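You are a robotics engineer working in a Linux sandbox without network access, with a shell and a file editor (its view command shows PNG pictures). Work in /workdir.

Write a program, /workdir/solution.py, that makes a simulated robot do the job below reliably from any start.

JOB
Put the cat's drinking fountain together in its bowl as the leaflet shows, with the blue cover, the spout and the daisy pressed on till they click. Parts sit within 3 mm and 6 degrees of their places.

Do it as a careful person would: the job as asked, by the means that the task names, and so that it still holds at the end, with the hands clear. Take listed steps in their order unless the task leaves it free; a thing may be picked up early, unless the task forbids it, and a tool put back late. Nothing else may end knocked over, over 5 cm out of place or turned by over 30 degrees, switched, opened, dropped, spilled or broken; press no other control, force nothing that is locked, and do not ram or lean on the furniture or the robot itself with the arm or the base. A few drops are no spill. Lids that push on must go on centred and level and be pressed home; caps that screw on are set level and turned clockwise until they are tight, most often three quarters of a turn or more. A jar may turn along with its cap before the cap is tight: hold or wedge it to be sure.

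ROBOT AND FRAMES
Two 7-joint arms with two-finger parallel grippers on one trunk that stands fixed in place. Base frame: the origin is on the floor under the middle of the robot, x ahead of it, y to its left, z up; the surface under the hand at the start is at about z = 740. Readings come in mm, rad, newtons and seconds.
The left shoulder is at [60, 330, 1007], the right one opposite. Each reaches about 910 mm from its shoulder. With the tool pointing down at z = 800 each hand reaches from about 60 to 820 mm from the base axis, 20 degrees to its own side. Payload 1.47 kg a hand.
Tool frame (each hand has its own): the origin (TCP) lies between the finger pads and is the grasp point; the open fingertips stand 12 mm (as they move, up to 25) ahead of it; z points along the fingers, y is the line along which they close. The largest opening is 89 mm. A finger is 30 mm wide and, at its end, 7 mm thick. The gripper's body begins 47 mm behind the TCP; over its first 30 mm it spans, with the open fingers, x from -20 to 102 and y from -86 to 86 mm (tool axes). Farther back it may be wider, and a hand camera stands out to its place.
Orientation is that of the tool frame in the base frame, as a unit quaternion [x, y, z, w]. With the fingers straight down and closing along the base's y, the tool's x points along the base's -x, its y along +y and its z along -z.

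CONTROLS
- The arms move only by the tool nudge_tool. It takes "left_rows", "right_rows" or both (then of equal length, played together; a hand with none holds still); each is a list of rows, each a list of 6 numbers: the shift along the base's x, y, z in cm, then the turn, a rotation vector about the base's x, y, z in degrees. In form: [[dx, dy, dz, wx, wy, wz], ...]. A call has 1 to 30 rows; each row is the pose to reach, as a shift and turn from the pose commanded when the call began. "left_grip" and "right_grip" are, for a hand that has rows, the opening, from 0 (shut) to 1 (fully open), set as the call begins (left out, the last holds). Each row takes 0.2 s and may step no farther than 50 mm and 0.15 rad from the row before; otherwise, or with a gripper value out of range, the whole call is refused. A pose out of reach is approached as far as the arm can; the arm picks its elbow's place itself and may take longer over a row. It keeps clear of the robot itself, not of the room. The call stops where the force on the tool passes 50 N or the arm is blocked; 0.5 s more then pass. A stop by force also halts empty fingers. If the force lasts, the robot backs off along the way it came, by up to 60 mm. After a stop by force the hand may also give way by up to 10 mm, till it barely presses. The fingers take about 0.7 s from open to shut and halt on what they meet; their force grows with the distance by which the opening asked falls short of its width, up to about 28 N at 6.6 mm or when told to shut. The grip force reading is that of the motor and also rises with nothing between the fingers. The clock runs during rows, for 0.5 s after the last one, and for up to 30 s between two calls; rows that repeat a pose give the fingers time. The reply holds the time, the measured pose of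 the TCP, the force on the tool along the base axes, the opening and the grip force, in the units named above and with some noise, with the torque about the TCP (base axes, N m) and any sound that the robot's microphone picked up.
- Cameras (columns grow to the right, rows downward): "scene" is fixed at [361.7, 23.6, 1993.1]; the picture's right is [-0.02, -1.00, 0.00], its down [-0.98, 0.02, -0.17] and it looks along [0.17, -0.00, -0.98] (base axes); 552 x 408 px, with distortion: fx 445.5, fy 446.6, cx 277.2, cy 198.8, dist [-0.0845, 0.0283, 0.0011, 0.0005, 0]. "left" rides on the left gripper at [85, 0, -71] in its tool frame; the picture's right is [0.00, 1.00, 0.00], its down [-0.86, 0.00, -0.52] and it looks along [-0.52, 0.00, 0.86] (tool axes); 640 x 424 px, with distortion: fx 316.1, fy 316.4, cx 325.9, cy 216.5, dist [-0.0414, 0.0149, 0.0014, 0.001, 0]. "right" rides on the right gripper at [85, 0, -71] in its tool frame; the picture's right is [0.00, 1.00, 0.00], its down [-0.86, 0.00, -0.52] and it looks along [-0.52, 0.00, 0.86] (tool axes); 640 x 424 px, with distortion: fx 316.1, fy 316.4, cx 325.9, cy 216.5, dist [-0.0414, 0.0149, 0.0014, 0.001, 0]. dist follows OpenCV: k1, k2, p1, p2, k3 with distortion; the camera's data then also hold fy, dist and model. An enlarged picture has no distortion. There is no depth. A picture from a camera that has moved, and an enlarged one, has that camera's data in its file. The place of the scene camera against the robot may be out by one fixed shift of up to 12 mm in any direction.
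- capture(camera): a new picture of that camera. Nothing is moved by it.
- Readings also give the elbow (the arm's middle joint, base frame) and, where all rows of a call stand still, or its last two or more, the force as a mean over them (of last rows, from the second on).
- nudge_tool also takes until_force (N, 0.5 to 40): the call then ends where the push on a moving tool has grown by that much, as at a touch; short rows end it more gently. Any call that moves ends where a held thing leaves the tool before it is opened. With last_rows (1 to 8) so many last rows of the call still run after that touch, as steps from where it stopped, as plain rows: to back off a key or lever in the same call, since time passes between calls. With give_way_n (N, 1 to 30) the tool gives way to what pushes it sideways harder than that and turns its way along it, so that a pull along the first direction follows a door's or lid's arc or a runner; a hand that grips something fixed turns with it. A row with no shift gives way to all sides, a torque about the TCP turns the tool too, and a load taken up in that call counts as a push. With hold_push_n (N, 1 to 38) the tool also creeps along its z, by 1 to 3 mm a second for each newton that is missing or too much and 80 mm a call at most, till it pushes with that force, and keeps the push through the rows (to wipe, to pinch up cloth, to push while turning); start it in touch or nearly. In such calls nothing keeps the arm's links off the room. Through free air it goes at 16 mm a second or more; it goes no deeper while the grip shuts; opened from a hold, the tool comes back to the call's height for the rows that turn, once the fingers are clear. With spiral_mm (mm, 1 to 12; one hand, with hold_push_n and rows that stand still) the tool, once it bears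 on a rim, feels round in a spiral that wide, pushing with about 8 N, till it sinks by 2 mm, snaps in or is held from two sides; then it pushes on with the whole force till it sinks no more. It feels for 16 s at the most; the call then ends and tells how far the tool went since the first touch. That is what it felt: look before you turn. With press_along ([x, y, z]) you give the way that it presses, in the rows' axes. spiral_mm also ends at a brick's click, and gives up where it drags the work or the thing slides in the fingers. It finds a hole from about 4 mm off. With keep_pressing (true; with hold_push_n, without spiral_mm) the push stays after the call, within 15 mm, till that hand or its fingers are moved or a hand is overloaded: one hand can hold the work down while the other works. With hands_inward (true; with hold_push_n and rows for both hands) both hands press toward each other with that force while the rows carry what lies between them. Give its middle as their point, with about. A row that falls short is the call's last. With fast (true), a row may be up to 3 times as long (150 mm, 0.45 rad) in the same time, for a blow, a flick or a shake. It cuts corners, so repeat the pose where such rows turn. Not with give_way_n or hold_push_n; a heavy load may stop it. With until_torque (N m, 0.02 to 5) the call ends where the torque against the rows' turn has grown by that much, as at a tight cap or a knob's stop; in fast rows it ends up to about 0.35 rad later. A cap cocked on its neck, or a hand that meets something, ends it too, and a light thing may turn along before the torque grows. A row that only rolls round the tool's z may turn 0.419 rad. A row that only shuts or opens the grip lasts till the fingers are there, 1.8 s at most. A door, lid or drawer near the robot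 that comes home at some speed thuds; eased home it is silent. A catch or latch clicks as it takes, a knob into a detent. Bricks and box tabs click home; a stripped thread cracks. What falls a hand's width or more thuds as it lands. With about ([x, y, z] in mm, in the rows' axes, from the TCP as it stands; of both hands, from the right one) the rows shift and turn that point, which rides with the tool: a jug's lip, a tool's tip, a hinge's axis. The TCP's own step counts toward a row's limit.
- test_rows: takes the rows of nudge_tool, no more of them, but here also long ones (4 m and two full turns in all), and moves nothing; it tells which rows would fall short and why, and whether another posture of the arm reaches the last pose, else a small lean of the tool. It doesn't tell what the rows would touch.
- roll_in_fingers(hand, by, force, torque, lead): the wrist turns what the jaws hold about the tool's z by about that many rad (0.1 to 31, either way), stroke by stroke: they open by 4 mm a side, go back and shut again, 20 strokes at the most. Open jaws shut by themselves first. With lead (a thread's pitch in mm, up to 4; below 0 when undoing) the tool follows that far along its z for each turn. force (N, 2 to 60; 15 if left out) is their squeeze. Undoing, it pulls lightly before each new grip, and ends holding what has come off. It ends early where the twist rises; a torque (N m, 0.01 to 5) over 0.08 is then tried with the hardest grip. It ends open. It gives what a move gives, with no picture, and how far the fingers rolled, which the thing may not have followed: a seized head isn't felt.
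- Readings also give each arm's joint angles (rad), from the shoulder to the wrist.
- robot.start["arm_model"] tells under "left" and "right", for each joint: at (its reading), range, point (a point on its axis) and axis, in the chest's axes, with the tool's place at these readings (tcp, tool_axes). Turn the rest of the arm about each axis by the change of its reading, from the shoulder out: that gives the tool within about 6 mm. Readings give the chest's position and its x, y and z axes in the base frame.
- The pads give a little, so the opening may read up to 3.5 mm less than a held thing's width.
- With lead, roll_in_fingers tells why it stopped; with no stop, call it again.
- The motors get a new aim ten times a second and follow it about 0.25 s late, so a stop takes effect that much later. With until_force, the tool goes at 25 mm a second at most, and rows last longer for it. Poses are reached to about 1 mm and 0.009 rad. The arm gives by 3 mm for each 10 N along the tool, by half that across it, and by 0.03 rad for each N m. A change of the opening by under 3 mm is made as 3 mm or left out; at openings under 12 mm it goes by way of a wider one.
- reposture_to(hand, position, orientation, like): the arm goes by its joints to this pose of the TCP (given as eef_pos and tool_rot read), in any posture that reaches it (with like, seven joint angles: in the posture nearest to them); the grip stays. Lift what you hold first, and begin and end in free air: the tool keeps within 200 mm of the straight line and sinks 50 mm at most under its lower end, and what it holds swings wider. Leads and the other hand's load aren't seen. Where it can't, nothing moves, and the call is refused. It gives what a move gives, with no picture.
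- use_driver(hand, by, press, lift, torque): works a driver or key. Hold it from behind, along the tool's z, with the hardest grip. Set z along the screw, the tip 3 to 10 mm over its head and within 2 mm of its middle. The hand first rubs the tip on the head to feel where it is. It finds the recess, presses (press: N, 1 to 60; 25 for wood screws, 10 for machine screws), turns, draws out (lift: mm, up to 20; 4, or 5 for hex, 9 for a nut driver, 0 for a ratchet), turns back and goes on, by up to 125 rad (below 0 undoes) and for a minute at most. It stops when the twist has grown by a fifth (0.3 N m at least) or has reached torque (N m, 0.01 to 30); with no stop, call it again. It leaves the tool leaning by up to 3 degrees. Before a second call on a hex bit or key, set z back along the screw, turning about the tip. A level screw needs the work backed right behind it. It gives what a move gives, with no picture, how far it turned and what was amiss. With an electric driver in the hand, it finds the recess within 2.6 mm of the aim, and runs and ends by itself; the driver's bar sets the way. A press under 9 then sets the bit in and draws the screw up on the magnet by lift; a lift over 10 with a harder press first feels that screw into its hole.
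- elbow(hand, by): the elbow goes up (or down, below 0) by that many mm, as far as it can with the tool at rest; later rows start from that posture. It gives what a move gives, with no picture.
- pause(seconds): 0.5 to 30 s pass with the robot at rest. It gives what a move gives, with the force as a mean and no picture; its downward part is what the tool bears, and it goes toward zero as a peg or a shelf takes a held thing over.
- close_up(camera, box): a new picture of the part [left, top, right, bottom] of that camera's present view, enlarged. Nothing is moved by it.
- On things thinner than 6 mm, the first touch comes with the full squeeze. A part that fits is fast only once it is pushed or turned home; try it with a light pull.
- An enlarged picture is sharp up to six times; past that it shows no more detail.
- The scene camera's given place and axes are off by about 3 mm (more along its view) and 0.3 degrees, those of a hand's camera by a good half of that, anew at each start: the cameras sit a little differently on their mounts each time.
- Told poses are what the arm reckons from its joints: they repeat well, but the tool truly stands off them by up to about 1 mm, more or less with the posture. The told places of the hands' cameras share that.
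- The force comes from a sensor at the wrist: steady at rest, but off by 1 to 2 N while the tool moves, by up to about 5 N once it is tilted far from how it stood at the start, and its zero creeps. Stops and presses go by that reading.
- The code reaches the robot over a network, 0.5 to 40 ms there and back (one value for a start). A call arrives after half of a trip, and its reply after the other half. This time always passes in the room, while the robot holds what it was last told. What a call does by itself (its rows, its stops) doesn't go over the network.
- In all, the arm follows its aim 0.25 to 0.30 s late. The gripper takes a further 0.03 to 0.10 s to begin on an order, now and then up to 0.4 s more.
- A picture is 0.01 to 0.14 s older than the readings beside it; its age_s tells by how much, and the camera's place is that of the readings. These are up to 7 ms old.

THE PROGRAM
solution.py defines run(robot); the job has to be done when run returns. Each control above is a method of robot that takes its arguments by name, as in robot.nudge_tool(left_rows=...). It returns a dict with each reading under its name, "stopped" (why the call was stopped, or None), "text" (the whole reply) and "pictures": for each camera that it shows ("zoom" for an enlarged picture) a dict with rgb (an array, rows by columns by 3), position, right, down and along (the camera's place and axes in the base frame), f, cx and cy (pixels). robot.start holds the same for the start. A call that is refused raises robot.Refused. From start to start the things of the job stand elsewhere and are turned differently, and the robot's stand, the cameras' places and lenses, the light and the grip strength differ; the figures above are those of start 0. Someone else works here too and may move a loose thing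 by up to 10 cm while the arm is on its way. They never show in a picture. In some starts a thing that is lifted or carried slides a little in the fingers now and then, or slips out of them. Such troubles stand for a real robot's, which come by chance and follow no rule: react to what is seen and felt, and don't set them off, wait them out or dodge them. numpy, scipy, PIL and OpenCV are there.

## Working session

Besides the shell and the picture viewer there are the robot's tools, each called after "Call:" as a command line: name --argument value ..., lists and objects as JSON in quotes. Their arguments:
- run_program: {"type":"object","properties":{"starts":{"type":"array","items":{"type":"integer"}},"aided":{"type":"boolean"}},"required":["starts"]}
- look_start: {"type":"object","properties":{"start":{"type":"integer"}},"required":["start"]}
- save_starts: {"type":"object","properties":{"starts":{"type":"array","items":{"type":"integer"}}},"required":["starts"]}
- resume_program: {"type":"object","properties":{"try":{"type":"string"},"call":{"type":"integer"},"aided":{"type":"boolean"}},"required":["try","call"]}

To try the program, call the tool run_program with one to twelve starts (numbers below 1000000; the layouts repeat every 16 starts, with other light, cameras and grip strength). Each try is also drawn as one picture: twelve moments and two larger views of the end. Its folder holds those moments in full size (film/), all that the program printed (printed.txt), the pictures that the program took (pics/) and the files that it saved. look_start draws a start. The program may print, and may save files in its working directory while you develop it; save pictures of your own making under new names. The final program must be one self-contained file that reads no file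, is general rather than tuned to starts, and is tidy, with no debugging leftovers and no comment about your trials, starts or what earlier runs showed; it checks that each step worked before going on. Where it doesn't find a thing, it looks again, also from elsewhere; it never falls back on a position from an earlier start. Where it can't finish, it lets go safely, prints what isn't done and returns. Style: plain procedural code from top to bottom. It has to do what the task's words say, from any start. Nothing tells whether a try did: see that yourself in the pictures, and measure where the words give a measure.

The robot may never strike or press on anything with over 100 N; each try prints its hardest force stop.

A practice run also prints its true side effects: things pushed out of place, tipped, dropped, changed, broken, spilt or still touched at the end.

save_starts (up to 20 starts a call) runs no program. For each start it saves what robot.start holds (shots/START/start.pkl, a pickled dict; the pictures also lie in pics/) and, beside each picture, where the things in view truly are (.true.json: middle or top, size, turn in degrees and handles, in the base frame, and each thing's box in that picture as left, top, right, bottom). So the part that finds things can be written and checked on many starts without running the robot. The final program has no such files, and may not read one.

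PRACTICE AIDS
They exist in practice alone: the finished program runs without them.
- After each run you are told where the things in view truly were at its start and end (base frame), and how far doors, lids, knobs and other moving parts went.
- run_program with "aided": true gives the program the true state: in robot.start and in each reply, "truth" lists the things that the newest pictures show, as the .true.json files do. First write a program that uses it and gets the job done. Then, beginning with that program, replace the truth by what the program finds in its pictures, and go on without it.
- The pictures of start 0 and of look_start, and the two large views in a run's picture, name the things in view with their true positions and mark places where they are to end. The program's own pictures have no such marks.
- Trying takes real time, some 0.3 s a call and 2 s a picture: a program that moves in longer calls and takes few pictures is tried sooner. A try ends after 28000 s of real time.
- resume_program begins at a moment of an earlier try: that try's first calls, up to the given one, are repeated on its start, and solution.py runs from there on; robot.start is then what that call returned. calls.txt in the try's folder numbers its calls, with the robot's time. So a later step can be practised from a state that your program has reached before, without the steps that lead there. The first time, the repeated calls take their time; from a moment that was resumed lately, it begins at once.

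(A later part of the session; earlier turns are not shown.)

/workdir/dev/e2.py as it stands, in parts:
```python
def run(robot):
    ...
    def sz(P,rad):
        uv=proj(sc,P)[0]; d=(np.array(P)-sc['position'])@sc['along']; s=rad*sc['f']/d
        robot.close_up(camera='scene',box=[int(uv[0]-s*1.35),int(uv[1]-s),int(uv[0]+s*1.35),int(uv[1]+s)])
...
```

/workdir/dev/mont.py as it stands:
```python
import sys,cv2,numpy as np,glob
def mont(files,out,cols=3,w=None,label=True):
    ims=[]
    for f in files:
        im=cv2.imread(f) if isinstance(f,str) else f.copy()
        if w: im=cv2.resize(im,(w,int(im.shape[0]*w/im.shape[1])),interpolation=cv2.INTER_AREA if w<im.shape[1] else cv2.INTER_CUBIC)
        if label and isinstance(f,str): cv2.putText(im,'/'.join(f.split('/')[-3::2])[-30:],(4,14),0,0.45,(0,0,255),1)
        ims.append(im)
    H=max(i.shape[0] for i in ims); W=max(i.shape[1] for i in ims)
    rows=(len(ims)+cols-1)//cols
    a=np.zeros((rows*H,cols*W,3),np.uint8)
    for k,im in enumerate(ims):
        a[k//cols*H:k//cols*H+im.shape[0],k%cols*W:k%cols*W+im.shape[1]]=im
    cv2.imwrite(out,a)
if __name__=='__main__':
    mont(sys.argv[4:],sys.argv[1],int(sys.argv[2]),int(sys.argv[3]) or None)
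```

View /workdir/pics/m1.png

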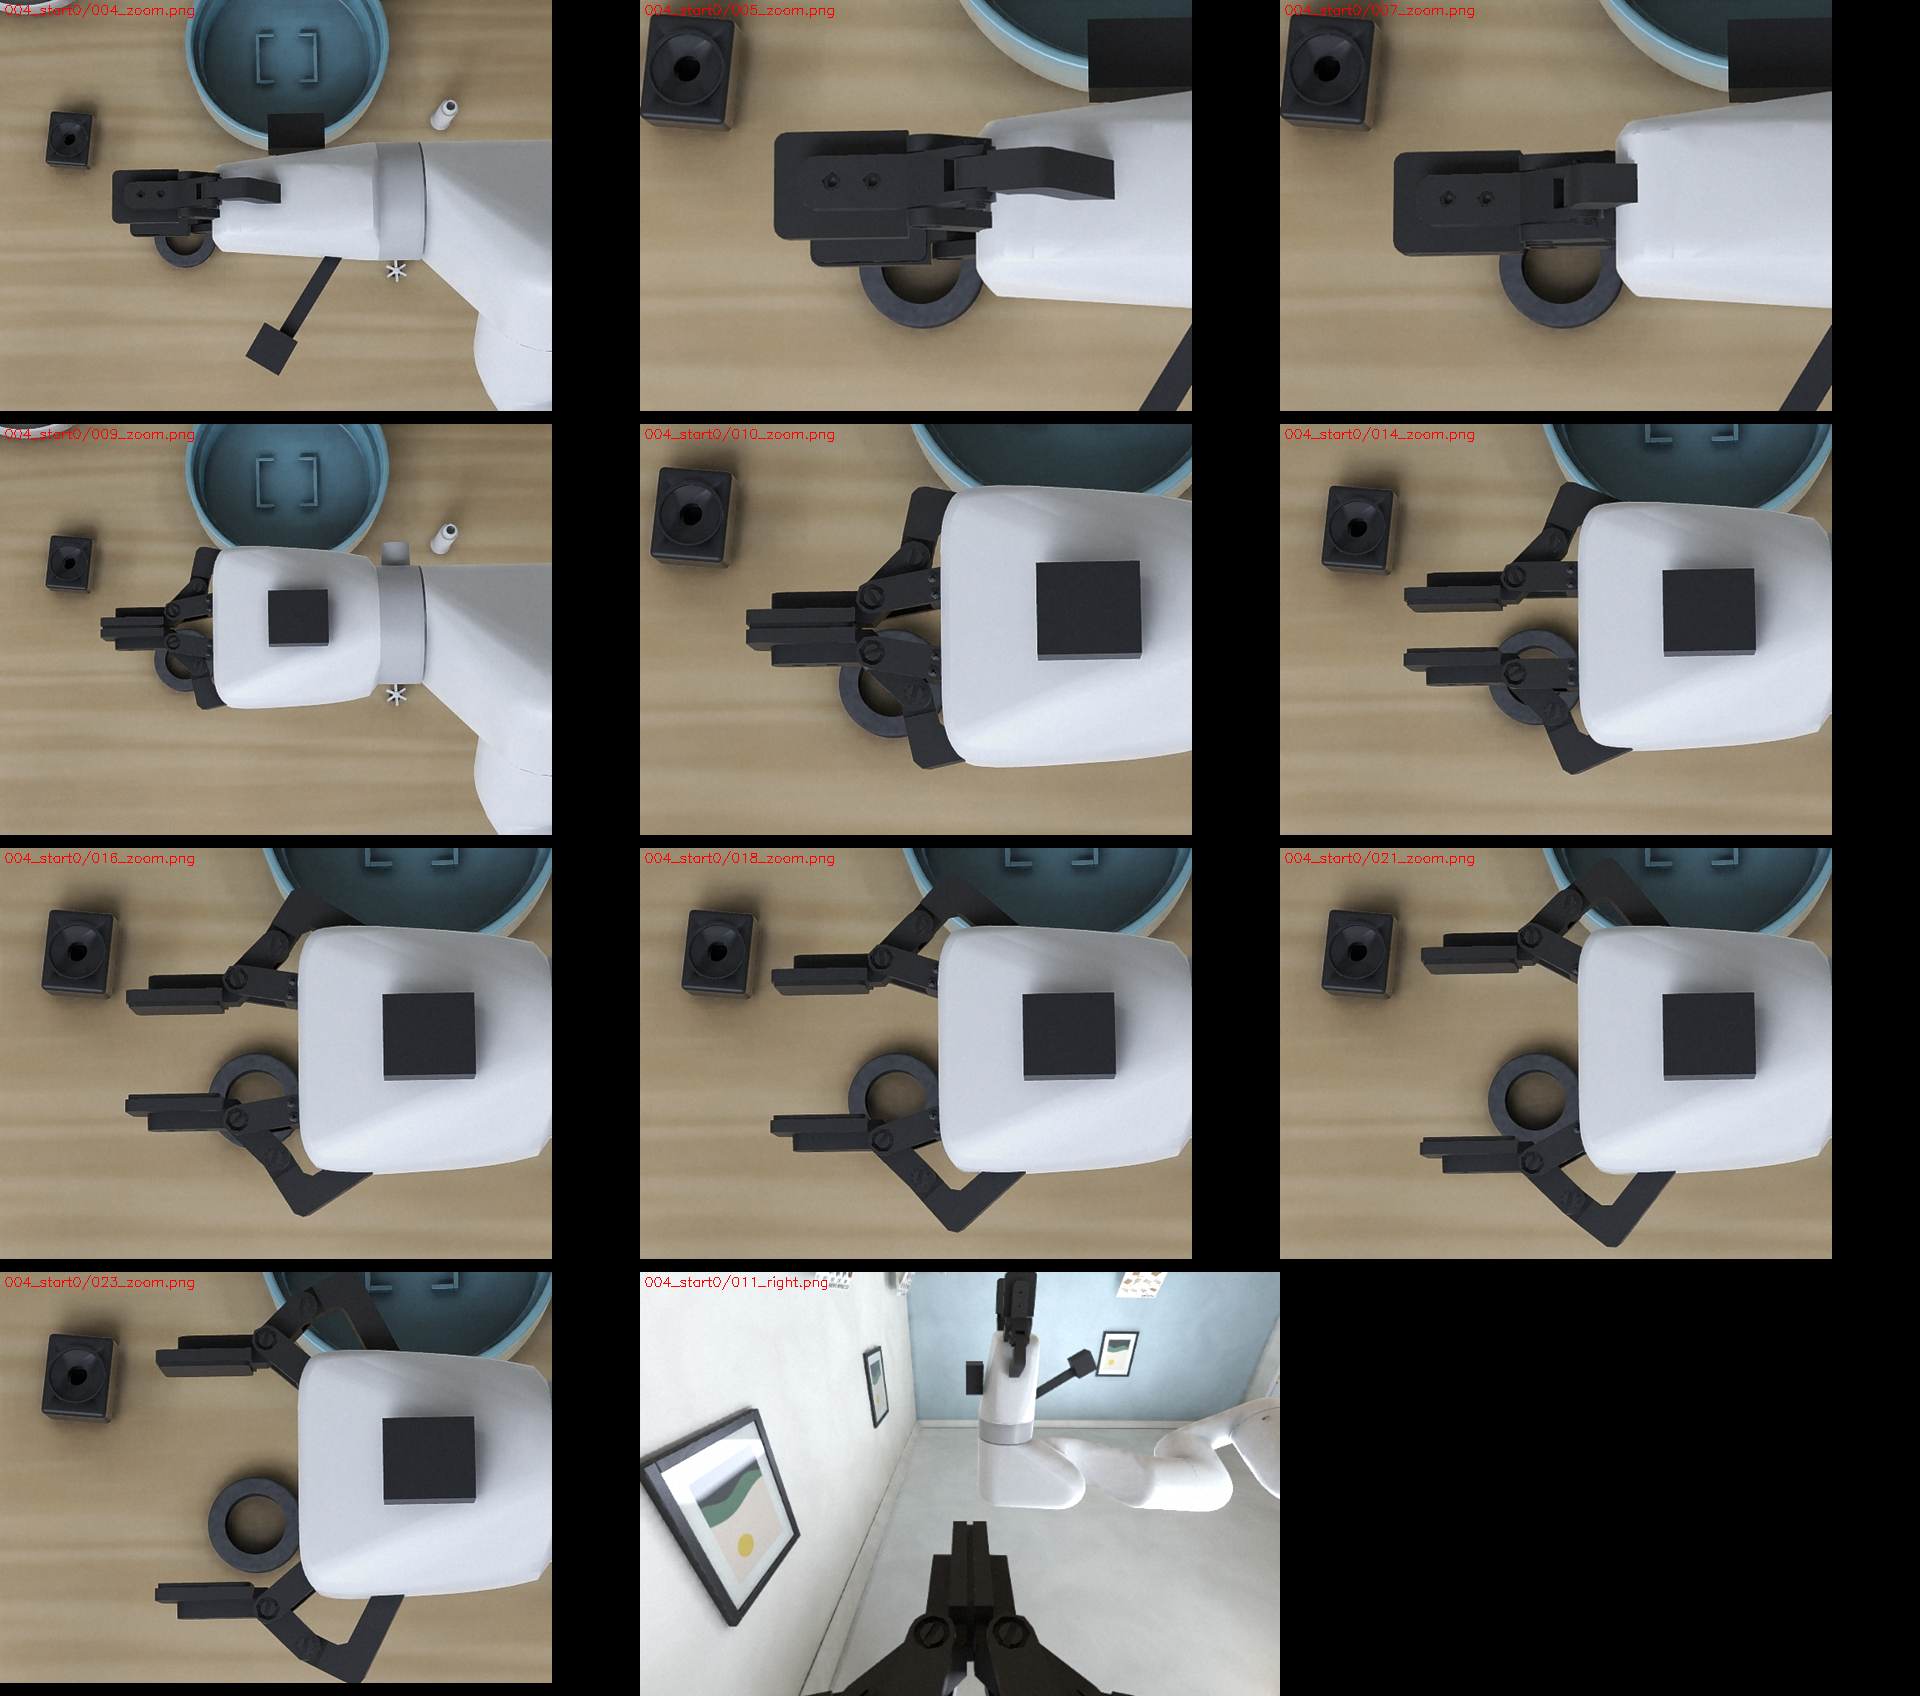

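```bash
cd /workdir; cat > dev/util.py <<'EOF'
import json,cv2,numpy as np,glob,sys
sys.path.insert(0,'/workdir/dev')
from mont import mont
from scipy.spatial.transform import Rotation as Rot
def load(f):
    p=json.load(open(f.replace('.png','.json')))
    for k in ['position','right','down','along']: p[k]=np.array(p[k],float)
    p['rgb']=cv2.imread(f)[:,:,::-1].copy()
    return p
def proj(pic,P):
    P=np.asarray(P,float)-pic['position']
    z=P@pic['along']; x=P@pic['right']/z; y=P@pic['down']/z
    if 'dist' in pic:
        k1,k2,p1,p2,k3=pic['dist']; r2=x*x+y*y; s=1+k1*r2+k2*r2*r2
        x,y=x*s+2*p1*x*y+p2*(r2+2*x*x), y*s+p1*(r2+2*y*y)+2*p2*x*y
    return np.stack([pic['f']*x+pic['cx'],pic.get('fy',pic['f'])*y+pic['cy']],-1)
def ortho(pic,o,u,v,ur,vr,s,grid=10,gain=1):
    a=np.arange(ur[0],ur[1],1/s); b=np.arange(vr[0],vr[1],1/s)
    P=np.array(o)+a[None,:,None]*np.array(u)+b[:,None,None]*np.array(v)
    uv=proj(pic,P).astype(np.float32)
    im=cv2.remap(pic['rgb'][:,:,::-1],uv[...,0],uv[...,1],cv2.INTER_CUBIC)
    im=(255*(im/255.)**(1/gain)).astype(np.uint8)
    if grid:
        o2=im.copy()
        for x in np.arange(np.ceil(ur[0]/grid)*grid,ur[1],grid):
            X=int(round((x-ur[0])*s)); cv2.line(o2,(X,0),(X,im.shape[0]),(0,255,0) if x else (0,0,255),1)
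        for y in np.arange(np.ceil(vr[0]/grid)*grid,vr[1],grid):
            Y=int(round((y-vr[0])*s)); cv2.line(o2,(0,Y),(im.shape[1],Y),(0,255,0) if y else (0,0,255),1)
        im=cv2.addWeighted(im,0.7,o2,0.3,0)
        for x in np.arange(np.ceil(ur[0]/grid)*grid,ur[1],grid):
            cv2.putText(im,'%g'%x,(int(round((x-ur[0])*s))-6,10),0,0.35,(0,0,255),1)
        for y in np.arange(np.ceil(vr[0]/grid)*grid,vr[1],grid):
            cv2.putText(im,'%g'%y,(0,int(round((y-vr[0])*s))+3),0,0.35,(0,0,255),1)
    return im
EOF
python3 - <<'EOF'
import sys; sys.path.insert(0,'dev')
from util import *
d='runs/004_start0/pics/'
ims=[ortho(load(d+f+'_zoom.png'),[450,100,1150],[0,1,0],[-1,0,0],(-190,40),(-70,120),4,gain=1.5) for f in ['004','009']]
ims+=[ortho(load(d+f+'_zoom.png'),[450,100,1150],[0,1,0],[-1,0,0],(-190,40),(-95,95),4,gain=1.5) for f in ['014','018']]
mont(ims,'pics/m1.png',2)
EOF
```

```text
(no output)
```

View /workdir/pics/m1.png

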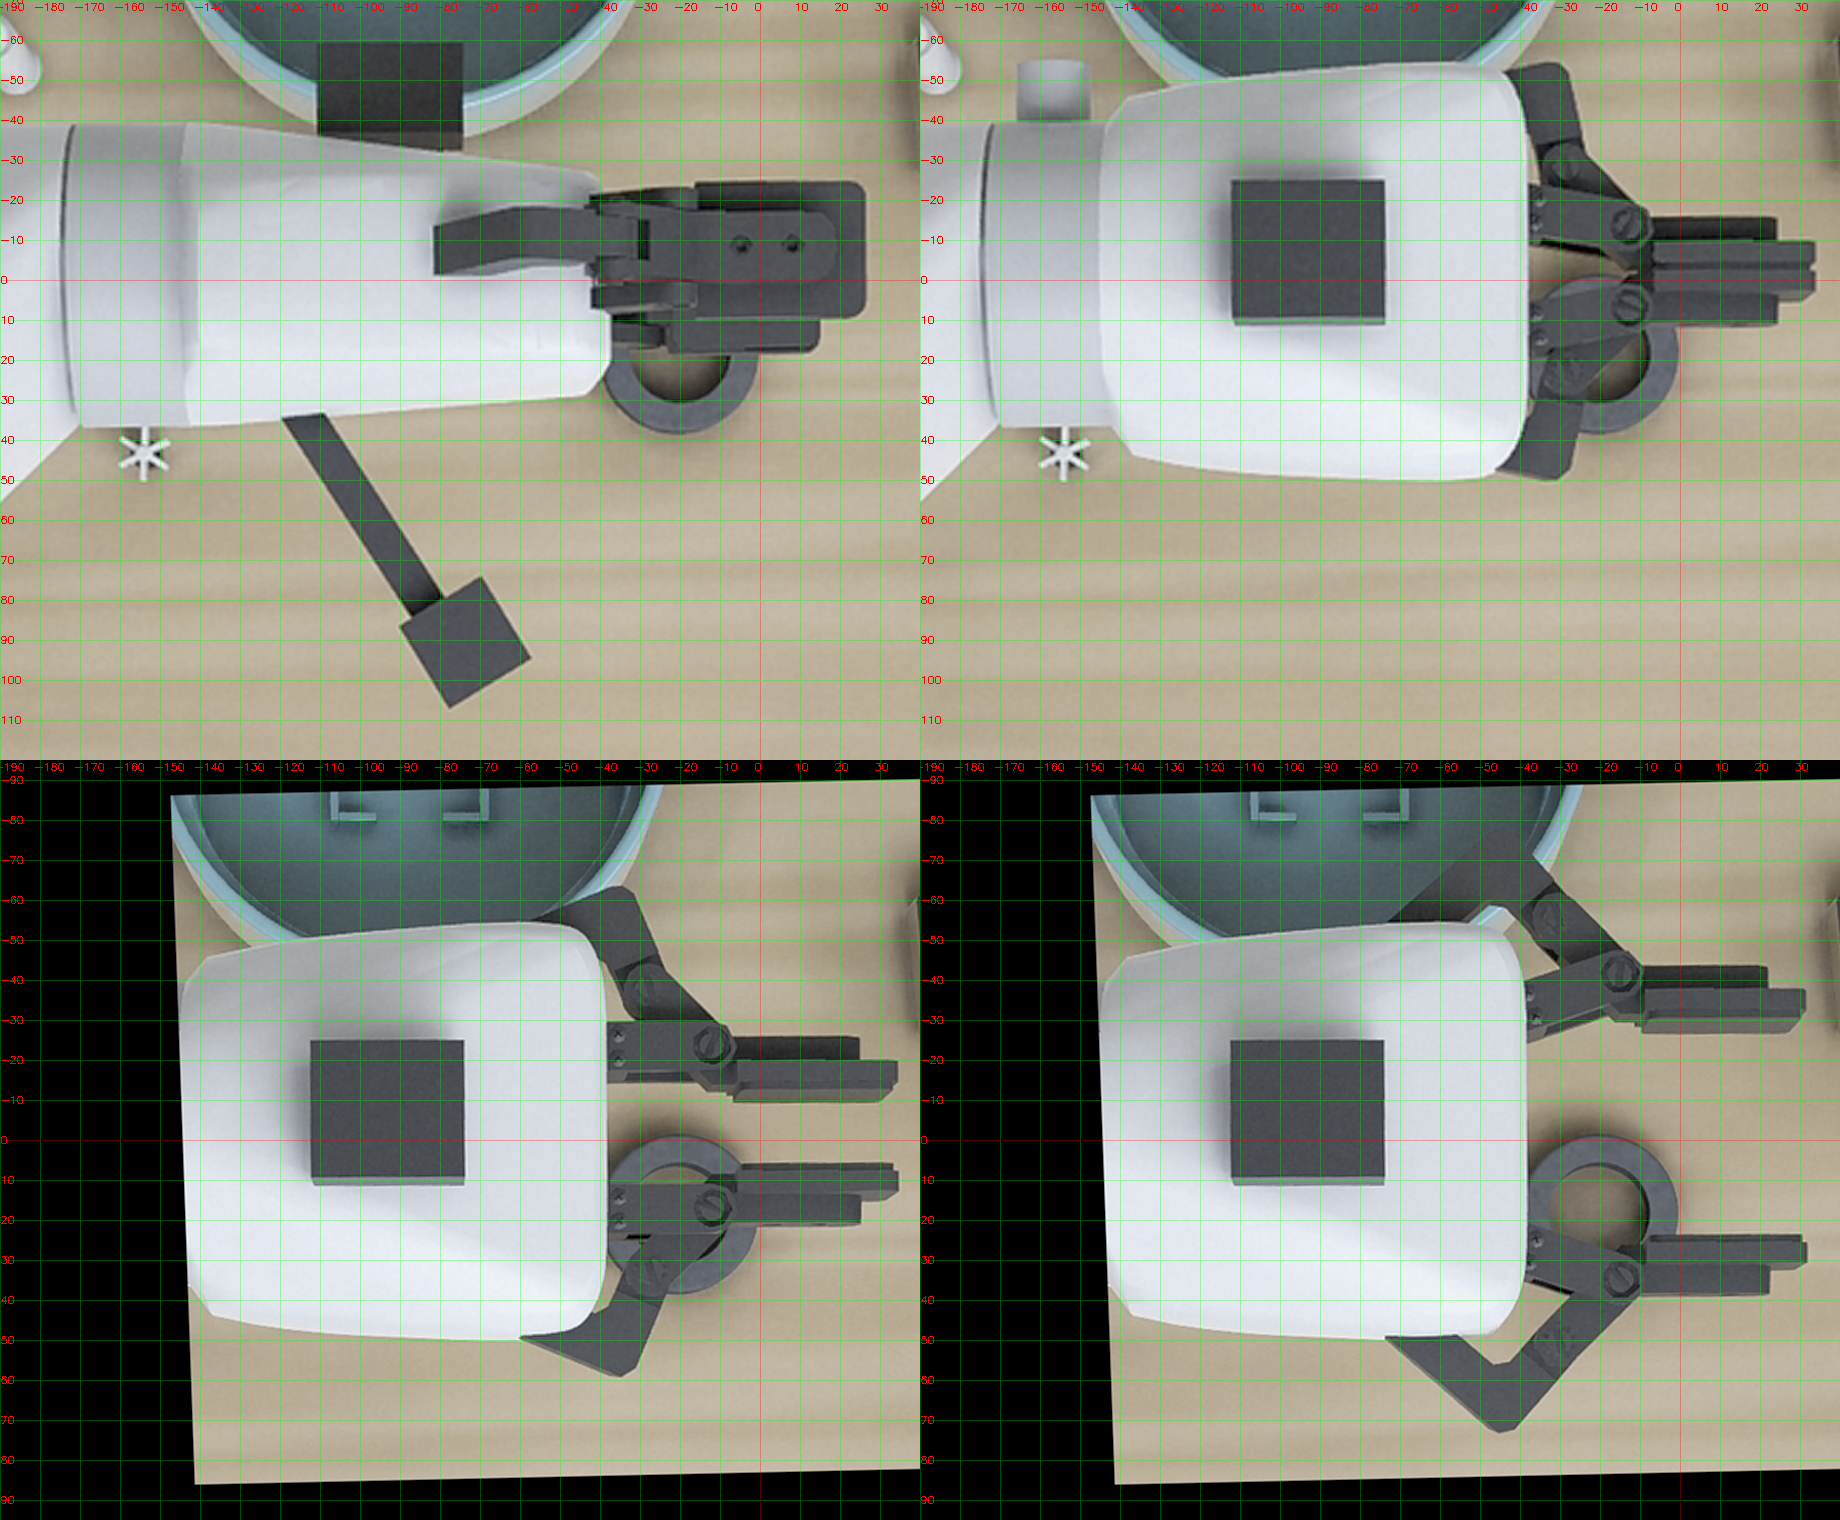

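```bash
cd /workdir; cat > dev/base.py <<'EOF'
import numpy as np, cv2, time, json
from scipy.spatial.transform import Rotation as Rot
S={'cmd':{}}
def upd(r):
    S['r']=r
    return r
def pose(h):
    r=S['r']
    return np.array(r[h+'_eef_pos'],float), Rot.from_quat(r[h+'_tool_rot'])
def down(yaw,pitch=0,roll=0):
    return Rot.from_euler('z',yaw,degrees=True)*Rot.from_quat([0,1,0,0])*Rot.from_euler('y',pitch,degrees=True)*Rot.from_euler('x',roll,degrees=True)
KNOWN=('t:','left_','right_','chest','left joints','right joints')
def brief(r,h):
    extra=[l for l in r['text'].split('\n') if not l.startswith(KNOWN)]
    return f"t={r['t']:.1f} {h[0]} p={r[h+'_eef_pos']} F={r[h+'_force']} M={r[h+'_moment']} gap={r[h+'_finger_gap']} gf={r[h+'_grasp_force']} stop={r['stopped']} {extra}"
def move(h,p=None,R=None,grip=None,step=45,astep=0.14,hold=0,verbose=True,**kw):
    robot=S['robot']
    p0,R0=S['cmd'][h]
    pt=p0 if p is None else np.array(p,float)
    Rt=R0 if R is None else R
    for it in range(5):
        p0,R0=S['cmd'][h]
        d=pt-p0; w=(Rt*R0.inv()).as_rotvec()
        n=int(max(1,np.ceil(np.linalg.norm(d)/step),np.ceil(np.linalg.norm(w)/astep)))
        m=min(n,30-hold)
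        rows=[list(d*(i+1)/n/10)+list(np.degrees(w)*(i+1)/n) for i in range(m)]
        rows+=[rows[-1]]*hold
        a={h+'_rows':[[float(x) for x in r] for r in rows]}
        if grip is not None: a[h+'_grip']=float(min(1,grip/88.8))
        r=upd(robot.nudge_tool(**a,**kw))
        S['cmd'][h]=(p0+d*m/n,Rot.from_rotvec(w*m/n)*R0)
        pm,Rm=pose(h)
        if verbose: print('move',np.round(pt,1),'err',np.round(pm-pt,1),np.round(np.degrees((Rm*Rt.inv()).as_rotvec()),2),brief(r,h))
        if r['stopped'] or np.linalg.norm(pm-S['cmd'][h][0])>8 or 'hold_push_n' in kw or 'give_way_n' in kw: S['cmd'][h]=(pm,Rm)
        if m==n or r['stopped']: break
    return r
def rel(h,d,**kw):
    return move(h,S['cmd'][h][0]+np.array(d,float),**kw)
def repo(h,p,R,like=None):
    a={} if like is None else {'like':list(like)}
    r=upd(S['robot'].reposture_to(hand=h,position=[float(x) for x in p],orientation=[float(x) for x in R.as_quat()],**a))
    S['cmd'][h]=(np.array(p,float),R)
    print('repo',np.round(p,1),brief(r,h),r[h+'_joint angles'])
    return r
def truth(name,r=None,k=0):
    r=r or S['start']
    return [t for t in r['truth'] if t['name']==name][k]
def proj(pic,P):
    P=np.atleast_2d(P)-np.array(pic['position'])
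    z=P@np.array(pic['along']); x=P@np.array(pic['right'])/z; y=P@np.array(pic['down'])/z
    if 'dist' in pic:
        k1,k2,p1,p2,k3=pic['dist']; r2=x*x+y*y; s=1+k1*r2+k2*r2*r2
        x,y=x*s+2*p1*x*y+p2*(r2+2*x*x), y*s+p1*(r2+2*y*y)+2*p2*x*y
    return np.stack([pic['f']*x+pic['cx'],pic.get('fy',pic['f'])*y+pic['cy']],1)
CAM=np.array([85,0,-71.]); ALONG=np.array([-0.5169,0,0.8561]); DOWN=np.array([-0.8561,0,-0.5169])
def handpic(h):
    p,R=pose(h)
    return dict(position=p+R.apply(CAM),right=R.apply([0,1,0]),down=R.apply(DOWN),along=R.apply(ALONG),f=316.1,fy=316.4,cx=325.9,cy=216.5,dist=[-0.0414,0.0149,0.0014,0.001,0])
def zoom(h,P,rad,tag=''):
    pic=handpic(h)
    uv=proj(pic,P)[0]; d=(np.array(P)-pic['position'])@pic['along']
    s=rad*316/d
    box=[int(max(0,uv[0]-s*1.5)),int(max(0,uv[1]-s)),int(min(640,uv[0]+s*1.5)),int(min(424,uv[1]+s))]
    r=S['robot'].close_up(camera=h,box=box)
    z=r['pictures']['zoom']
    if tag:
        S['n']=S.get('n',0)+1
        f=f"z{S['n']:02d}_{tag}"
        cv2.imwrite(f+'.png',z['rgb'][:,:,::-1])
        d={k:(v.tolist() if hasattr(v,'tolist') else v) for k,v in z.items() if k!='rgb'}
        for k in ['left','right']:
            for q in ['_eef_pos','_tool_rot','_finger_gap']: d[k+q]=S['r'][k+q]
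        d['hand']=h; d['truth']=r.get('truth')
        json.dump(d,open(f+'.json','w'))
    return z
def init(robot):
    S['robot']=robot; S['start']=robot.start; upd(robot.start)
    for h in ['left','right']: S['cmd'][h]=pose(h)
def camR(along,up):
    a=np.array(along,float); a/=np.linalg.norm(a)
    d=-np.array(up,float); d-=a*(a@d); d/=np.linalg.norm(d)
    r=np.cross(d,a)
    return Rot.from_matrix(np.array([r,d,a]).T@np.array([[0,1,0],DOWN,ALONG]))
EOF
cat > dev/e3.py <<'EOF'
def run(robot):
    init(robot)
    c=lambda n,k=0: np.array(truth(n,k=k)['centre'])
    def show(h,P,rad,tag,dist=190,els=(0,35)):
        o='left' if h=='right' else 'right'; s=1 if o=='left' else -1
        for el in els:
            e=np.radians(el)
            a=np.array([0,-s*np.cos(e),np.sin(e)]); e2=e-0.2
            R=camR([0,-s*np.cos(e2),np.sin(e2)],[0,0,1]) if el<10 else camR(a,[1,0,0])
            p=P-a*dist-R.apply(CAM)
            try: repo(o,p,R)
            except robot.Refused as ex: print('refused',ex); continue
            zoom(o,P,rad,tag+str(el))
        repo(o,[400,s*400,1000],down(s*120))
    repo('left',[400,400,1000],down(120)); repo('right',[400,-400,1000],down(-120))
    for h,n,w,tip,yaw,rad,hh in [('right','riser spout',16,803,-90,50,39),('left','rotor cover',30,749,90,22,12),('right','plastic daisy',54,755,-57-90+60,30,12),('left','pump rotor',18,758,-124+180+60,22,12)]:
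        P=c(n); z=tip+25
        move(h,[P[0],P[1],900],down(yaw),grip=w+24,hold=2)
        move(h,[P[0],P[1],z],hold=2)
        move(h,hold=1)
        zoom(h,[P[0],P[1],740+hh],rad*1.2,n[-5:]+'pre')
        move(h,grip=0,hold=4)
        move(h,[P[0],P[1],1000])
        Q=np.array([470,0,1130.])
        move(h,Q,down(180 if h=='left' else -180),hold=2)
        zoom(h,Q+[0,0,740+hh-z],rad*1.2,n[-5:]+'held')
        move(h,Q,down(90 if h=='left' else -90),hold=2)
        show(h,Q+[0,0,740+hh-z],rad,n[-5:])
        move(h,[P[0],P[1],1000],down(yaw))
        move(h,[P[0],P[1],z+10])
        move(h,[P[0],P[1],z-2],until_force=3)
        move(h,grip=w+24,hold=4)
        move(h,[P[0],P[1],950])
        s=1 if h=='left' else -1
        move(h,[400,s*400,1000],down(s*120))
EOF
cat dev/base.py dev/e3.py > solution.py
```

```text
(no output)
```

Call:
run_program --starts '[4]' --aided true

```text
start 4: the program ran to its end; ended at 139 s after 82 calls; force stops 0; side effects: none; picture: runs/005_start4/film.png
truly, at the start (base frame, mm): cordless pump motor middle [734.0, 254.0, 756.0], turned 92.0 degrees; pump rotor middle [409.0, 125.0, 753.0], turned -124.0 degrees; foam ring middle [374.0, -136.0, 749.0], turned 86.0 degrees; filter tray middle [735.0, 455.0, 753.0], turned -118.0 degrees; carbon filter middle [520.0, 307.0, 752.0], turned 153.0 degrees; carbon filter middle [473.0, -307.0, 752.0], turned 60.0 degrees; drinking dish middle [769.0, -248.0, 748.0], turned 64.0 degrees; rotor cover middle [470.0, 121.0, 753.0], turned -130.0 degrees; riser spout middle [568.0, -74.0, 779.0], turned -117.0 degrees; plastic daisy middle [435.0, -28.0, 754.0], turned -57.0 degrees; fountain bowl middle [630.0, 100.0, 785.0], turned -90.0 degrees
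truly, at the end (base frame, mm): cordless pump motor middle [734.0, 254.0, 756.0], turned 92.0 degrees; pump rotor middle [410.0, 125.0, 753.0], turned -124.0 degrees; foam ring middle [374.0, -136.0, 749.0], turned 86.0 degrees; filter tray middle [735.0, 455.0, 753.0], turned -118.0 degrees; carbon filter middle [520.0, 307.0, 752.0], turned 153.0 degrees; carbon filter middle [473.0, -307.0, 752.0], turned 60.0 degrees; drinking dish middle [769.0, -248.0, 748.0], turned 64.0 degrees; rotor cover middle [470.0, 122.0, 753.0], turned -128.0 degrees; riser spout middle [569.0, -74.0, 779.0], turned -118.0 degrees; plastic daisy middle [544.0, 284.0, 764.0], turned -112.0 degrees; fountain bowl middle [630.0, 100.0, 785.0], turned -90.0 degrees
  -0.    0.09] t=112.9 l p=[408.6, 125.3, 782.8] F=[0.0, -0.2, -0.2] M=[0.04, 0.0, 0.01] gap=18.3 gf=27.5 stop=None []
move [ 409.  125. 1000.] err [-0.1  0.7  0.3] [-0.16 -0.04  0.24] t=114.4 l p=[408.9, 125.7, 1000.3] F=[-0.3, -0.3, -0.5] M=[0.05, -0.05, 0.0] gap=18.3 gf=27.9 stop=None []
move [ 470.    0. 1130.] err [ 0.4 -0.2  0. ] [-0.23  0.11 -0.23] t=117.0 l p=[470.4, -0.2, 1130.0] F=[0.1, -0.2, -0.2] M=[0.02, 0.02, 0.0] gap=18.3 gf=28.1 stop=None []
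move [ 470.    0. 1130.] err [0.  0.1 0.5] [0.   0.16 0.16] t=120.4 l p=[470.0, 0.1, 1130.5] F=[-0.2, -0.3, -0.1] M=[0.05, -0.03, -0.01] gap=18.3 gf=27.6 stop=None []
repo [ 470.   -94.5 1042.8] t=123.3 r p=[469.8, -94.3, 1043.1] F=[2.1, 0.9, 4.1] M=[-0.55, -0.09, 0.28] gap=78.1 gf=0.1 stop=None [] [-1.278, 0.941, 1.391, 2.356, 1.243, 1.086, -2.512]
repo [ 433.9  -69.9 1050.1] t=125.0 r p=[434.1, -69.5, 1050.1] F=[3.4, 1.0, 4.1] M=[-0.36, 0.11, 0.28] gap=78.1 gf=0.2 stop=None [] [-1.347, 1.136, 1.482, 2.745, 2.101, 1.026, -1.672]
repo [ 400 -400 1000] t=128.7 r p=[400.2, -400.5, 999.9] F=[0.3, 0.6, -0.1] M=[-0.09, 0.05, 0.01] gap=78.1 gf=0.0 stop=None [] [-2.335, 0.681, 2.335, 2.339, -0.482, 1.344, -0.803]
move [ 409.  125. 1000.] err [-0.5  0.4 -0.2] [ 0.06  0.1  -0.01] t=130.2 l p=[408.5, 125.4, 999.8] F=[-0.1, -0.3, -0.4] M=[0.05, -0.01, 0.0] gap=18.3 gf=27.7 stop=None []
move [409. 125. 793.] err [-0.3  0.6  0.1] [ 0.06  0.1  -0.01] t=131.9 l p=[408.7, 125.6, 793.1] F=[0.0, -0.3, -0.1] M=[0.03, -0.01, 0.01] gap=18.3 gf=27.7 stop=None []
move [409. 125. 781.] err [0.3 0.2 1.7] [ 0.06  0.1  -0.01] t=133.3 l p=[409.3, 125.2, 782.7] F=[0.1, -0.2, 0.0] M=[0.05, 0.01, -0.01] gap=18.3 gf=27.6 stop=stopped in row 1 (left hand): the force on the tool changed by as much as was asked; the commanded pose now lies on the row's line, as far along as the tool got ["stopped in row 1 (left hand): the force on the tool changed by as much as was asked; the commanded pose now lies on the row's line, as far along as the tool got"]
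move [409.3 125.2 782.7] err [ 0.  -0.1  0. ] [0. 0. 0.] t=135.1 l p=[409.3, 125.1, 782.7] F=[0.1, -0.4, -0.1] M=[0.07, 0.02, -0.01] gap=42.5 gf=0.0 stop=None []
move [409. 125. 950.] err [-0.5  0.3  0. ] [-0.12 -0.19  0.  ] t=136.4 l p=[408.5, 125.3, 950.0] F=[-0.1, -0.3, 0.0] M=[0.05, -0.02, 0.0] gap=42.5 gf=0.1 stop=None []
move [ 400.  400. 1000.] err [-0.1  0.  -0.2] [-0.06 -0.1   0.1 ] t=138.5 l p=[399.9, 400.0, 999.8] F=[0.1, -0.2, -0.1] M=[0.04, 0.01, 0.0] gap=42.5 gf=0.2 stop=None []
```

```bash
cd /workdir; cut -c1-230 runs/005_start4/printed.txt | head -72; python3 dev/mont.py pics/m1.png 4 480 runs/005_start4/z*.png
```

```text
repo [ 400  400 1000] t=2.3 l p=[400.2, 400.0, 999.9] F=[-0.1, -0.2, -0.1] M=[0.03, -0.01, -0.01] gap=88.7 gf=0.1 stop=None [] [-0.253, -0.436, 0.042, 2.367, 0.021, 1.211, -1.271]
repo [ 400 -400 1000] t=4.5 r p=[399.7, -400.0, 999.7] F=[0.4, 0.3, 0.2] M=[-0.04, 0.07, 0.0] gap=88.7 gf=0.1 stop=None [] [0.148, -0.463, -0.302, 2.368, -0.138, 1.22, -1.119]
move [568. -74. 900.] err [ 0.2  0.8 -0.7] [-0.08  0.08  0.08] t=7.3 r p=[568.2, -73.2, 899.3] F=[0.2, 0.3, 0.1] M=[-0.05, 0.03, 0.0] gap=39.7 gf=0.0 stop=None []
move [568. -74. 828.] err [ 0.1  0.  -0.1] [-0.08  0.08 -0.  ] t=8.6 r p=[568.1, -74.0, 827.9] F=[0.1, 0.5, 0.1] M=[-0.07, 0.01, -0.01] gap=39.7 gf=0.0 stop=None []
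move [568. -74. 828.] err [0.1 0.  0. ] [-0.08  0.08 -0.  ] t=9.6 r p=[568.1, -74.0, 828.0] F=[0.2, 0.2, 0.2] M=[-0.02, 0.04, -0.01] gap=39.7 gf=0.0 stop=None []
move [568. -74. 828.] err [0.1 0.  0. ] [-0.08  0.08 -0.  ] t=11.6 r p=[568.1, -74.0, 828.0] F=[0.1, 0.2, 0.1] M=[-0.02, 0.02, -0.01] gap=16.1 gf=28.5 stop=None []
move [ 568.  -74. 1000.] err [ 0.4  0.6 -0.6] [-0.08  0.24 -0.  ] t=13.7 r p=[568.4, -73.4, 999.4] F=[0.0, -0.1, -0.2] M=[0.01, 0.0, 0.0] gap=16.1 gf=28.2 stop=None []
move [ 470.    0. 1130.] err [ 0.1 -0.1 -0.4] [ 0.11  0.   -0.23] t=18.0 r p=[470.1, -0.1, 1129.6] F=[0.0, 0.1, -0.2] M=[-0.02, 0.01, 0.01] gap=16.1 gf=27.7 stop=None []
move [ 470.    0. 1130.] err [-0.2  0.3  0.1] [ 0.16  0.   -0.16] t=21.4 r p=[469.8, 0.3, 1130.1] F=[0.0, 0.0, -0.3] M=[0.01, 0.0, 0.0] gap=16.1 gf=27.9 stop=None []
repo [ 470.    94.5 1024.8] t=24.0 l p=[470.7, 94.8, 1024.4] F=[-0.5, 0.5, 0.4] M=[0.13, 0.01, -0.01] gap=88.7 gf=0.1 stop=None [] [0.044, 0.323, -0.099, 2.327, 1.71, 1.923, -2.618]
repo [ 433.9   69.9 1032.1] t=26.5 l p=[433.8, 70.2, 1031.8] F=[-0.9, 0.3, 0.3] M=[0.11, 0.08, 0.0] gap=88.7 gf=0.1 stop=None [] [-0.14, 0.098, 0.412, 2.84, 2.515, 1.894, -1.119]
repo [ 400  400 1000] t=29.4 l p=[400.4, 400.2, 1000.2] F=[0.1, 0.0, 0.1] M=[0.0, 0.03, -0.01] gap=88.7 gf=0.1 stop=None [] [-1.414, -0.831, 0.909, 2.32, 0.628, 1.447, -1.843]
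move [ 568.  -74. 1000.] err [-0.2 -0.3 -1. ] [ 0.    0.   -0.08] t=30.9 r p=[567.8, -74.3, 999.0] F=[0.2, -0.5, -0.4] M=[0.07, 0.04, -0.01] gap=16.1 gf=27.7 stop=None []
move [568. -74. 838.] err [0.5 0.3 1.5] [ 0.24 -0.24 -0.16] t=32.2 r p=[568.5, -73.7, 839.5] F=[0.2, 0.4, 0.4] M=[-0.06, 0.03, -0.02] gap=16.1 gf=28.1 stop=None []
move [568. -74. 826.] err [0.3 0.1 2. ] [ 0.16  0.   -0.16] t=33.6 r p=[568.3, -73.9, 828.0] F=[0.1, 0.4, 0.4] M=[-0.03, 0.0, 0.01] gap=16.1 gf=27.8 stop=stopped in row 1 (right hand): the force on the tool changed by as much as w
move [568.3 -73.9 828. ] err [0. 0. 0.] [0. 0. 0.] t=35.5 r p=[568.3, -73.9, 828.0] F=[0.4, 0.2, 0.3] M=[-0.03, 0.05, 0.0] gap=40.3 gf=0.0 stop=None []
move [568. -74. 950.] err [-0.7  0.3  0.2] [-0.08 -0.08 -0.  ] t=36.9 r p=[567.3, -73.7, 950.2] F=[0.2, 0.1, 0.2] M=[-0.01, 0.03, 0.0] gap=40.3 gf=0.0 stop=None []
move [ 400. -400. 1000.] err [-0.9 -0.2 -0.3] [-0.1  -0.06  0.26] t=39.2 r p=[399.1, -400.2, 999.7] F=[0.2, 0.5, -0.6] M=[-0.06, 0.05, -0.02] gap=40.3 gf=0.0 stop=None []
move [470. 121. 900.] err [-0.1 -0.5  0. ] [-0.24  0.08  0.  ] t=41.6 l p=[469.9, 120.5, 900.0] F=[0.1, -0.2, 0.0] M=[0.04, 0.02, 0.0] gap=53.9 gf=0.0 stop=None []
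move [470. 121. 774.] err [ 2.4 -0.9  7.5] [-0.57 -2.51  0.16] t=43.1 l p=[472.4, 120.1, 781.5] F=[-5.7, 0.1, 15.1] M=[-0.11, -1.32, 0.0] gap=54.9 gf=3.3 stop=None []
move [470. 121. 774.] err [ 2.4 -0.9  7.4] [-0.57 -2.51  0.16] t=44.1 l p=[472.4, 120.1, 781.4] F=[-5.5, 0.0, 15.1] M=[-0.11, -1.31, 0.0] gap=54.9 gf=3.2 stop=None []
move [470. 121. 774.] err [ 1.9 -0.3  6.4] [-0.32 -0.32 -0.16] t=46.1 l p=[471.9, 120.7, 780.4] F=[-2.6, 0.0, 14.4] M=[-0.02, -0.15, 0.01] gap=20.5 gf=27.8 stop=None []
move [ 470.  121. 1000.] err [ 0.5 -0.2  1.1] [-0.16  0.32 -0.16] t=47.8 l p=[470.5, 120.8, 1001.1] F=[0.4, -0.1, 0.1] M=[0.01, 0.05, -0.02] gap=20.5 gf=28.5 stop=None []
move [ 470.    0. 1130.] err [ 0.1 -0.3  0.5] [-0.   -0.11 -0.23] t=51.2 l p=[470.1, -0.3, 1130.5] F=[0.0, 0.1, -0.1] M=[-0.01, 0.0, -0.01] gap=10.5 gf=27.5 stop=None []
move [ 470.    0. 1130.] err [ 0.3 -0.5  0.1] [ 0.    0.32 -0.16] t=54.6 l p=[470.3, -0.5, 1130.1] F=[-0.1, -0.2, 0.2] M=[0.02, -0.01, -0.01] gap=10.5 gf=28.3 stop=None []
repo [ 470.   -94.5 1051.8] t=57.4 r p=[469.9, -94.1, 1052.1] F=[2.5, 0.5, 3.9] M=[-0.54, -0.09, 0.33] gap=40.3 gf=0.1 stop=None [] [-0.305, 0.255, 0.269, 2.34, 1.684, 1.831, -2.562]
repo [ 433.9  -69.9 1059.1] t=59.8 r p=[434.6, -70.0, 1059.1] F=[4.0, 0.6, 4.2] M=[-0.39, 0.07, 0.36] gap=40.3 gf=0.0 stop=None [] [0.733, -0.045, -0.438, 2.854, 2.564, 1.806, -1.038]
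repo [ 400 -400 1000] t=63.1 r p=[400.5, -400.6, 1000.4] F=[-0.4, 0.6, 0.0] M=[-0.1, -0.06, 0.0] gap=40.3 gf=0.2 stop=None [] [-0.908, -0.538, 0.585, 2.356, 0.305, 1.26, -1.532]
move [ 470.  121. 1000.] err [0.1 0.7 0. ] [ 0.    0.16 -0.16] t=64.7 l p=[470.1, 121.7, 1000.0] F=[-0.1, -0.1, 0.1] M=[0.01, -0.01, 0.0] gap=10.5 gf=27.8 stop=None []
move [470. 121. 784.] err [0.8 0.5 1.4] [0.   0.16 0.  ] t=66.2 l p=[470.8, 121.5, 785.4] F=[0.3, -0.3, 2.2] M=[0.02, 0.03, 0.01] gap=9.9 gf=27.8 stop=None []
move [470. 121. 772.] err [ 0.4  0.  12.7] [ 0.    0.32 -0.16] t=67.1 l p=[470.4, 121.0, 784.7] F=[0.2, -0.3, 0.1] M=[0.05, 0.04, 0.02] gap=9.9 gf=27.9 stop=stopped in row 1 (left hand): the force on the tool changed by as much as
move [470.4 121.  784.7] err [-0.3 -0.4  0.8] [-0.16 -0.16  0.  ] t=69.1 l p=[470.1, 120.6, 785.5] F=[0.0, -0.1, 0.2] M=[0.01, 0.01, -0.01] gap=53.9 gf=0.1 stop=None []
move [470. 121. 950.] err [-0.6  0.2  1.2] [-0.08 -0.24  0.08] t=70.4 l p=[469.4, 121.2, 951.2] F=[0.2, -0.6, 0.1] M=[0.09, 0.04, 0.0] gap=53.9 gf=0.1 stop=None []
move [ 400.  400. 1000.] err [-0.6  0.7  0.6] [-0.13 -0.45 -0.1 ] t=72.4 l p=[399.4, 400.7, 1000.6] F=[-0.2, -0.3, -0.2] M=[0.05, -0.01, 0.0] gap=53.9 gf=0.1 stop=None []
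move [435. -28. 900.] err [ 0.   0.5 -0.1] [ 0.16  0.   -0.25] t=75.1 r p=[435.0, -27.5, 899.9] F=[0.0, 0.1, 0.2] M=[-0.02, -0.01, 0.0] gap=78.4 gf=0.0 stop=None []
move [435. -28. 780.] err [-0.8 -0.2  0. ] [ 0.16  0.   -0.25] t=76.7 r p=[434.2, -28.2, 780.0] F=[0.4, 0.2, 0.1] M=[-0.04, 0.05, 0.0] gap=78.4 gf=0.1 stop=None []
move [435. -28. 780.] err [-0.7 -0.3  0.1] [ 0.16  0.   -0.25] t=77.7 r p=[434.3, -28.3, 780.1] F=[0.5, 0.1, 0.2] M=[-0.03, 0.09, 0.01] gap=78.4 gf=0.1 stop=None []
move [435. -28. 780.] err [0.  0.3 1.6] [ 0.32  0.01 -0.25] t=79.7 r p=[435.0, -27.7, 781.6] F=[-1.3, -0.8, 5.4] M=[-0.07, 0.03, -0.01] gap=40.9 gf=25.3 stop=None []
move [ 435.  -28. 1000.] err [-0.4 -0.5 -0.2] [ 0.16  0.   -0.08] t=81.7 r p=[434.6, -28.5, 999.8] F=[0.3, 0.1, 0.0] M=[-0.01, 0.04, 0.0] gap=40.9 gf=26.0 stop=None []
move [ 470.    0. 1130.] err [-0.3  0.7 -0.5] [ 0.11 -0.34 -0.34] t=84.9 r p=[469.7, 0.7, 1129.5] F=[0.2, -0.2, -0.3] M=[0.03, 0.03, 0.0] gap=11.5 gf=3.1 stop=stopped in row 14 (right hand): the held thing left the tool; the comma
move [ 470.    0. 1130.] err [ 0.3 -0.5  0.2] [ 0.16  0.   -0.  ] t=88.3 r p=[470.3, -0.5, 1130.2] F=[-0.1, 0.0, 0.0] M=[0.0, 0.0, 0.01] gap=0.0 gf=23.0 stop=None ['heard: thud']
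repo [ 470.    94.5 1045.8] t=90.3 l p=[470.4, 94.8, 1046.1] F=[-0.5, -0.2, 0.2] M=[0.06, 0.03, 0.0] gap=53.9 gf=0.0 stop=None [] [-0.316, 0.274, 0.279, 2.335, 1.674, 1.826, -2.578]
repo [ 433.9   69.9 1053.1] t=92.8 l p=[433.7, 69.8, 1052.6] F=[-0.9, 0.1, 0.1] M=[0.08, 0.06, 0.02] gap=53.9 gf=0.0 stop=None [] [0.234, -0.021, 0.065, 2.859, 2.576, 1.829, -1.037]
repo [ 400  400 1000] t=95.9 l p=[399.9, 400.3, 1000.1] F=[0.1, -0.1, 0.0] M=[0.01, 0.01, 0.0] gap=53.9 gf=0.1 stop=None [] [-1.41, -0.836, 0.906, 2.325, 0.632, 1.443, -1.841]
move [ 435.  -28. 1000.] err [-0.1 -0.4 -0.1] [-0.25  0.07 -0.  ] t=97.3 r p=[434.9, -28.4, 999.9] F=[-0.1, 0.1, -0.1] M=[-0.01, -0.01, 0.01] gap=0.0 gf=22.7 stop=None []
move [435. -28. 790.] err [ 0.2 -0.8  0.3] [-0.33  0.15 -0.  ] t=98.8 r p=[435.2, -28.8, 790.3] F=[0.0, 0.2, 0.0] M=[-0.01, 0.01, 0.0] gap=0.0 gf=22.8 stop=None []
move [435. -28. 778.] err [ 0.3 -1.2 -0.4] [-0.25  0.07 -0.  ] t=99.9 r p=[435.3, -29.2, 777.6] F=[0.2, 0.1, 0.0] M=[-0.03, 0.03, -0.01] gap=0.0 gf=23.1 stop=None []
move [435. -28. 778.] err [-0.1 -0.7 -0.3] [-0.25  0.07 -0.  ] t=102.0 r p=[434.9, -28.7, 777.7] F=[0.3, 0.4, 0.2] M=[-0.05, 0.04, 0.0] gap=78.1 gf=0.1 stop=None []
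move [435. -28. 950.] err [ 0.2 -0.5  0.1] [ 0.   -0.16 -0.  ] t=103.4 r p=[435.2, -28.5, 950.1] F=[-0.1, 0.5, -0.2] M=[-0.06, -0.01, 0.0] gap=78.1 gf=0.1 stop=None []
move [ 400. -400. 1000.] err [-0.6 -0.3  0.2] [-0.14 -0.21  0.  ] t=105.8 r p=[399.4, -400.3, 1000.2] F=[-0.1, 0.8, 0.2] M=[-0.11, 0.0, 0.01] gap=78.1 gf=0.1 stop=None []
move [409. 125. 900.] err [-0.4  0.  -0.2] [ 0.26 -0.02  0.15] t=108.2 l p=[408.6, 125.0, 899.8] F=[0.1, 0.0, -0.1] M=[0.0, 0.01, 0.01] gap=41.9 gf=0.0 stop=None []
move [409. 125. 783.] err [-0.4  0.3 -0.3] [-0.   -0.    0.09] t=109.7 l p=[408.6, 125.3, 782.7] F=[0.0, 0.0, -0.1] M=[0.01, -0.01, 0.01] gap=41.9 gf=0.1 stop=None []
move [409. 125. 783.] err [-0.3  0.3 -0.2] [-0.   -0.    0.09] t=110.7 l p=[408.7, 125.3, 782.8] F=[0.0, -0.2, -0.1] M=[0.04, -0.01, 0.01] gap=41.9 gf=0.0 stop=None []
move [409. 125. 783.] err [-0.4  0.3 -0.2] [-0.   -0.    0.09] t=112.9 l p=[408.6, 125.3, 782.8] F=[0.0, -0.2, -0.2] M=[0.04, 0.0, 0.01] gap=18.3 gf=27.5 stop=None []
move [ 409.  125. 1000.] err [-0.1  0.7  0.3] [-0.16 -0.04  0.24] t=114.4 l p=[408.9, 125.7, 1000.3] F=[-0.3, -0.3, -0.5] M=[0.05, -0.05, 0.0] gap=18.3 gf=27.9 stop=None []
move [ 470.    0. 1130.] err [ 0.4 -0.2  0. ] [-0.23  0.11 -0.23] t=117.0 l p=[470.4, -0.2, 1130.0] F=[0.1, -0.2, -0.2] M=[0.02, 0.02, 0.0] gap=18.3 gf=28.1 stop=None []
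move [ 470.    0. 1130.] err [0.  0.1 0.5] [0.   0.16 0.16] t=120.4 l p=[470.0, 0.1, 1130.5] F=[-0.2, -0.3, -0.1] M=[0.05, -0.03, -0.01] gap=18.3 gf=27.6 stop=None []
repo [ 470.   -94.5 1042.8] t=123.3 r p=[469.8, -94.3, 1043.1] F=[2.1, 0.9, 4.1] M=[-0.55, -0.09, 0.28] gap=78.1 gf=0.1 stop=None [] [-1.278, 0.941, 1.391, 2.356, 1.243, 1.086, -2.512]
repo [ 433.9  -69.9 1050.1] t=125.0 r p=[434.1, -69.5, 1050.1] F=[3.4, 1.0, 4.1] M=[-0.36, 0.11, 0.28] gap=78.1 gf=0.2 stop=None [] [-1.347, 1.136, 1.482, 2.745, 2.101, 1.026, -1.672]
repo [ 400 -400 1000] t=128.7 r p=[400.2, -400.5, 999.9] F=[0.3, 0.6, -0.1] M=[-0.09, 0.05, 0.01] gap=78.1 gf=0.0 stop=None [] [-2.335, 0.681, 2.335, 2.339, -0.482, 1.344, -0.803]
move [ 409.  125. 1000.] err [-0.5  0.4 -0.2] [ 0.06  0.1  -0.01] t=130.2 l p=[408.5, 125.4, 999.8] F=[-0.1, -0.3, -0.4] M=[0.05, -0.01, 0.0] gap=18.3 gf=27.7 stop=None []
move [409. 125. 793.] err [-0.3  0.6  0.1] [ 0.06  0.1  -0.01] t=131.9 l p=[408.7, 125.6, 793.1] F=[0.0, -0.3, -0.1] M=[0.03, -0.01, 0.01] gap=18.3 gf=27.7 stop=None []
move [409. 125. 781.] err [0.3 0.2 1.7] [ 0.06  0.1  -0.01] t=133.3 l p=[409.3, 125.2, 782.7] F=[0.1, -0.2, 0.0] M=[0.05, 0.01, -0.01] gap=18.3 gf=27.6 stop=stopped in row 1 (left hand): the force on the tool changed by as much as
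move [409.3 125.2 782.7] err [ 0.  -0.1  0. ] [0. 0. 0.] t=135.1 l p=[409.3, 125.1, 782.7] F=[0.1, -0.4, -0.1] M=[0.07, 0.02, -0.01] gap=42.5 gf=0.0 stop=None []
move [409. 125. 950.] err [-0.5  0.3  0. ] [-0.12 -0.19  0.  ] t=136.4 l p=[408.5, 125.3, 950.0] F=[-0.1, -0.3, 0.0] M=[0.05, -0.02, 0.0] gap=42.5 gf=0.1 stop=None []
move [ 400.  400. 1000.] err [-0.1  0.  -0.2] [-0.06 -0.1   0.1 ] t=138.5 l p=[399.9, 400.0, 999.8] F=[0.1, -0.2, -0.1] M=[0.04, 0.01, 0.0] gap=42.5 gf=0.2 stop=None []
```

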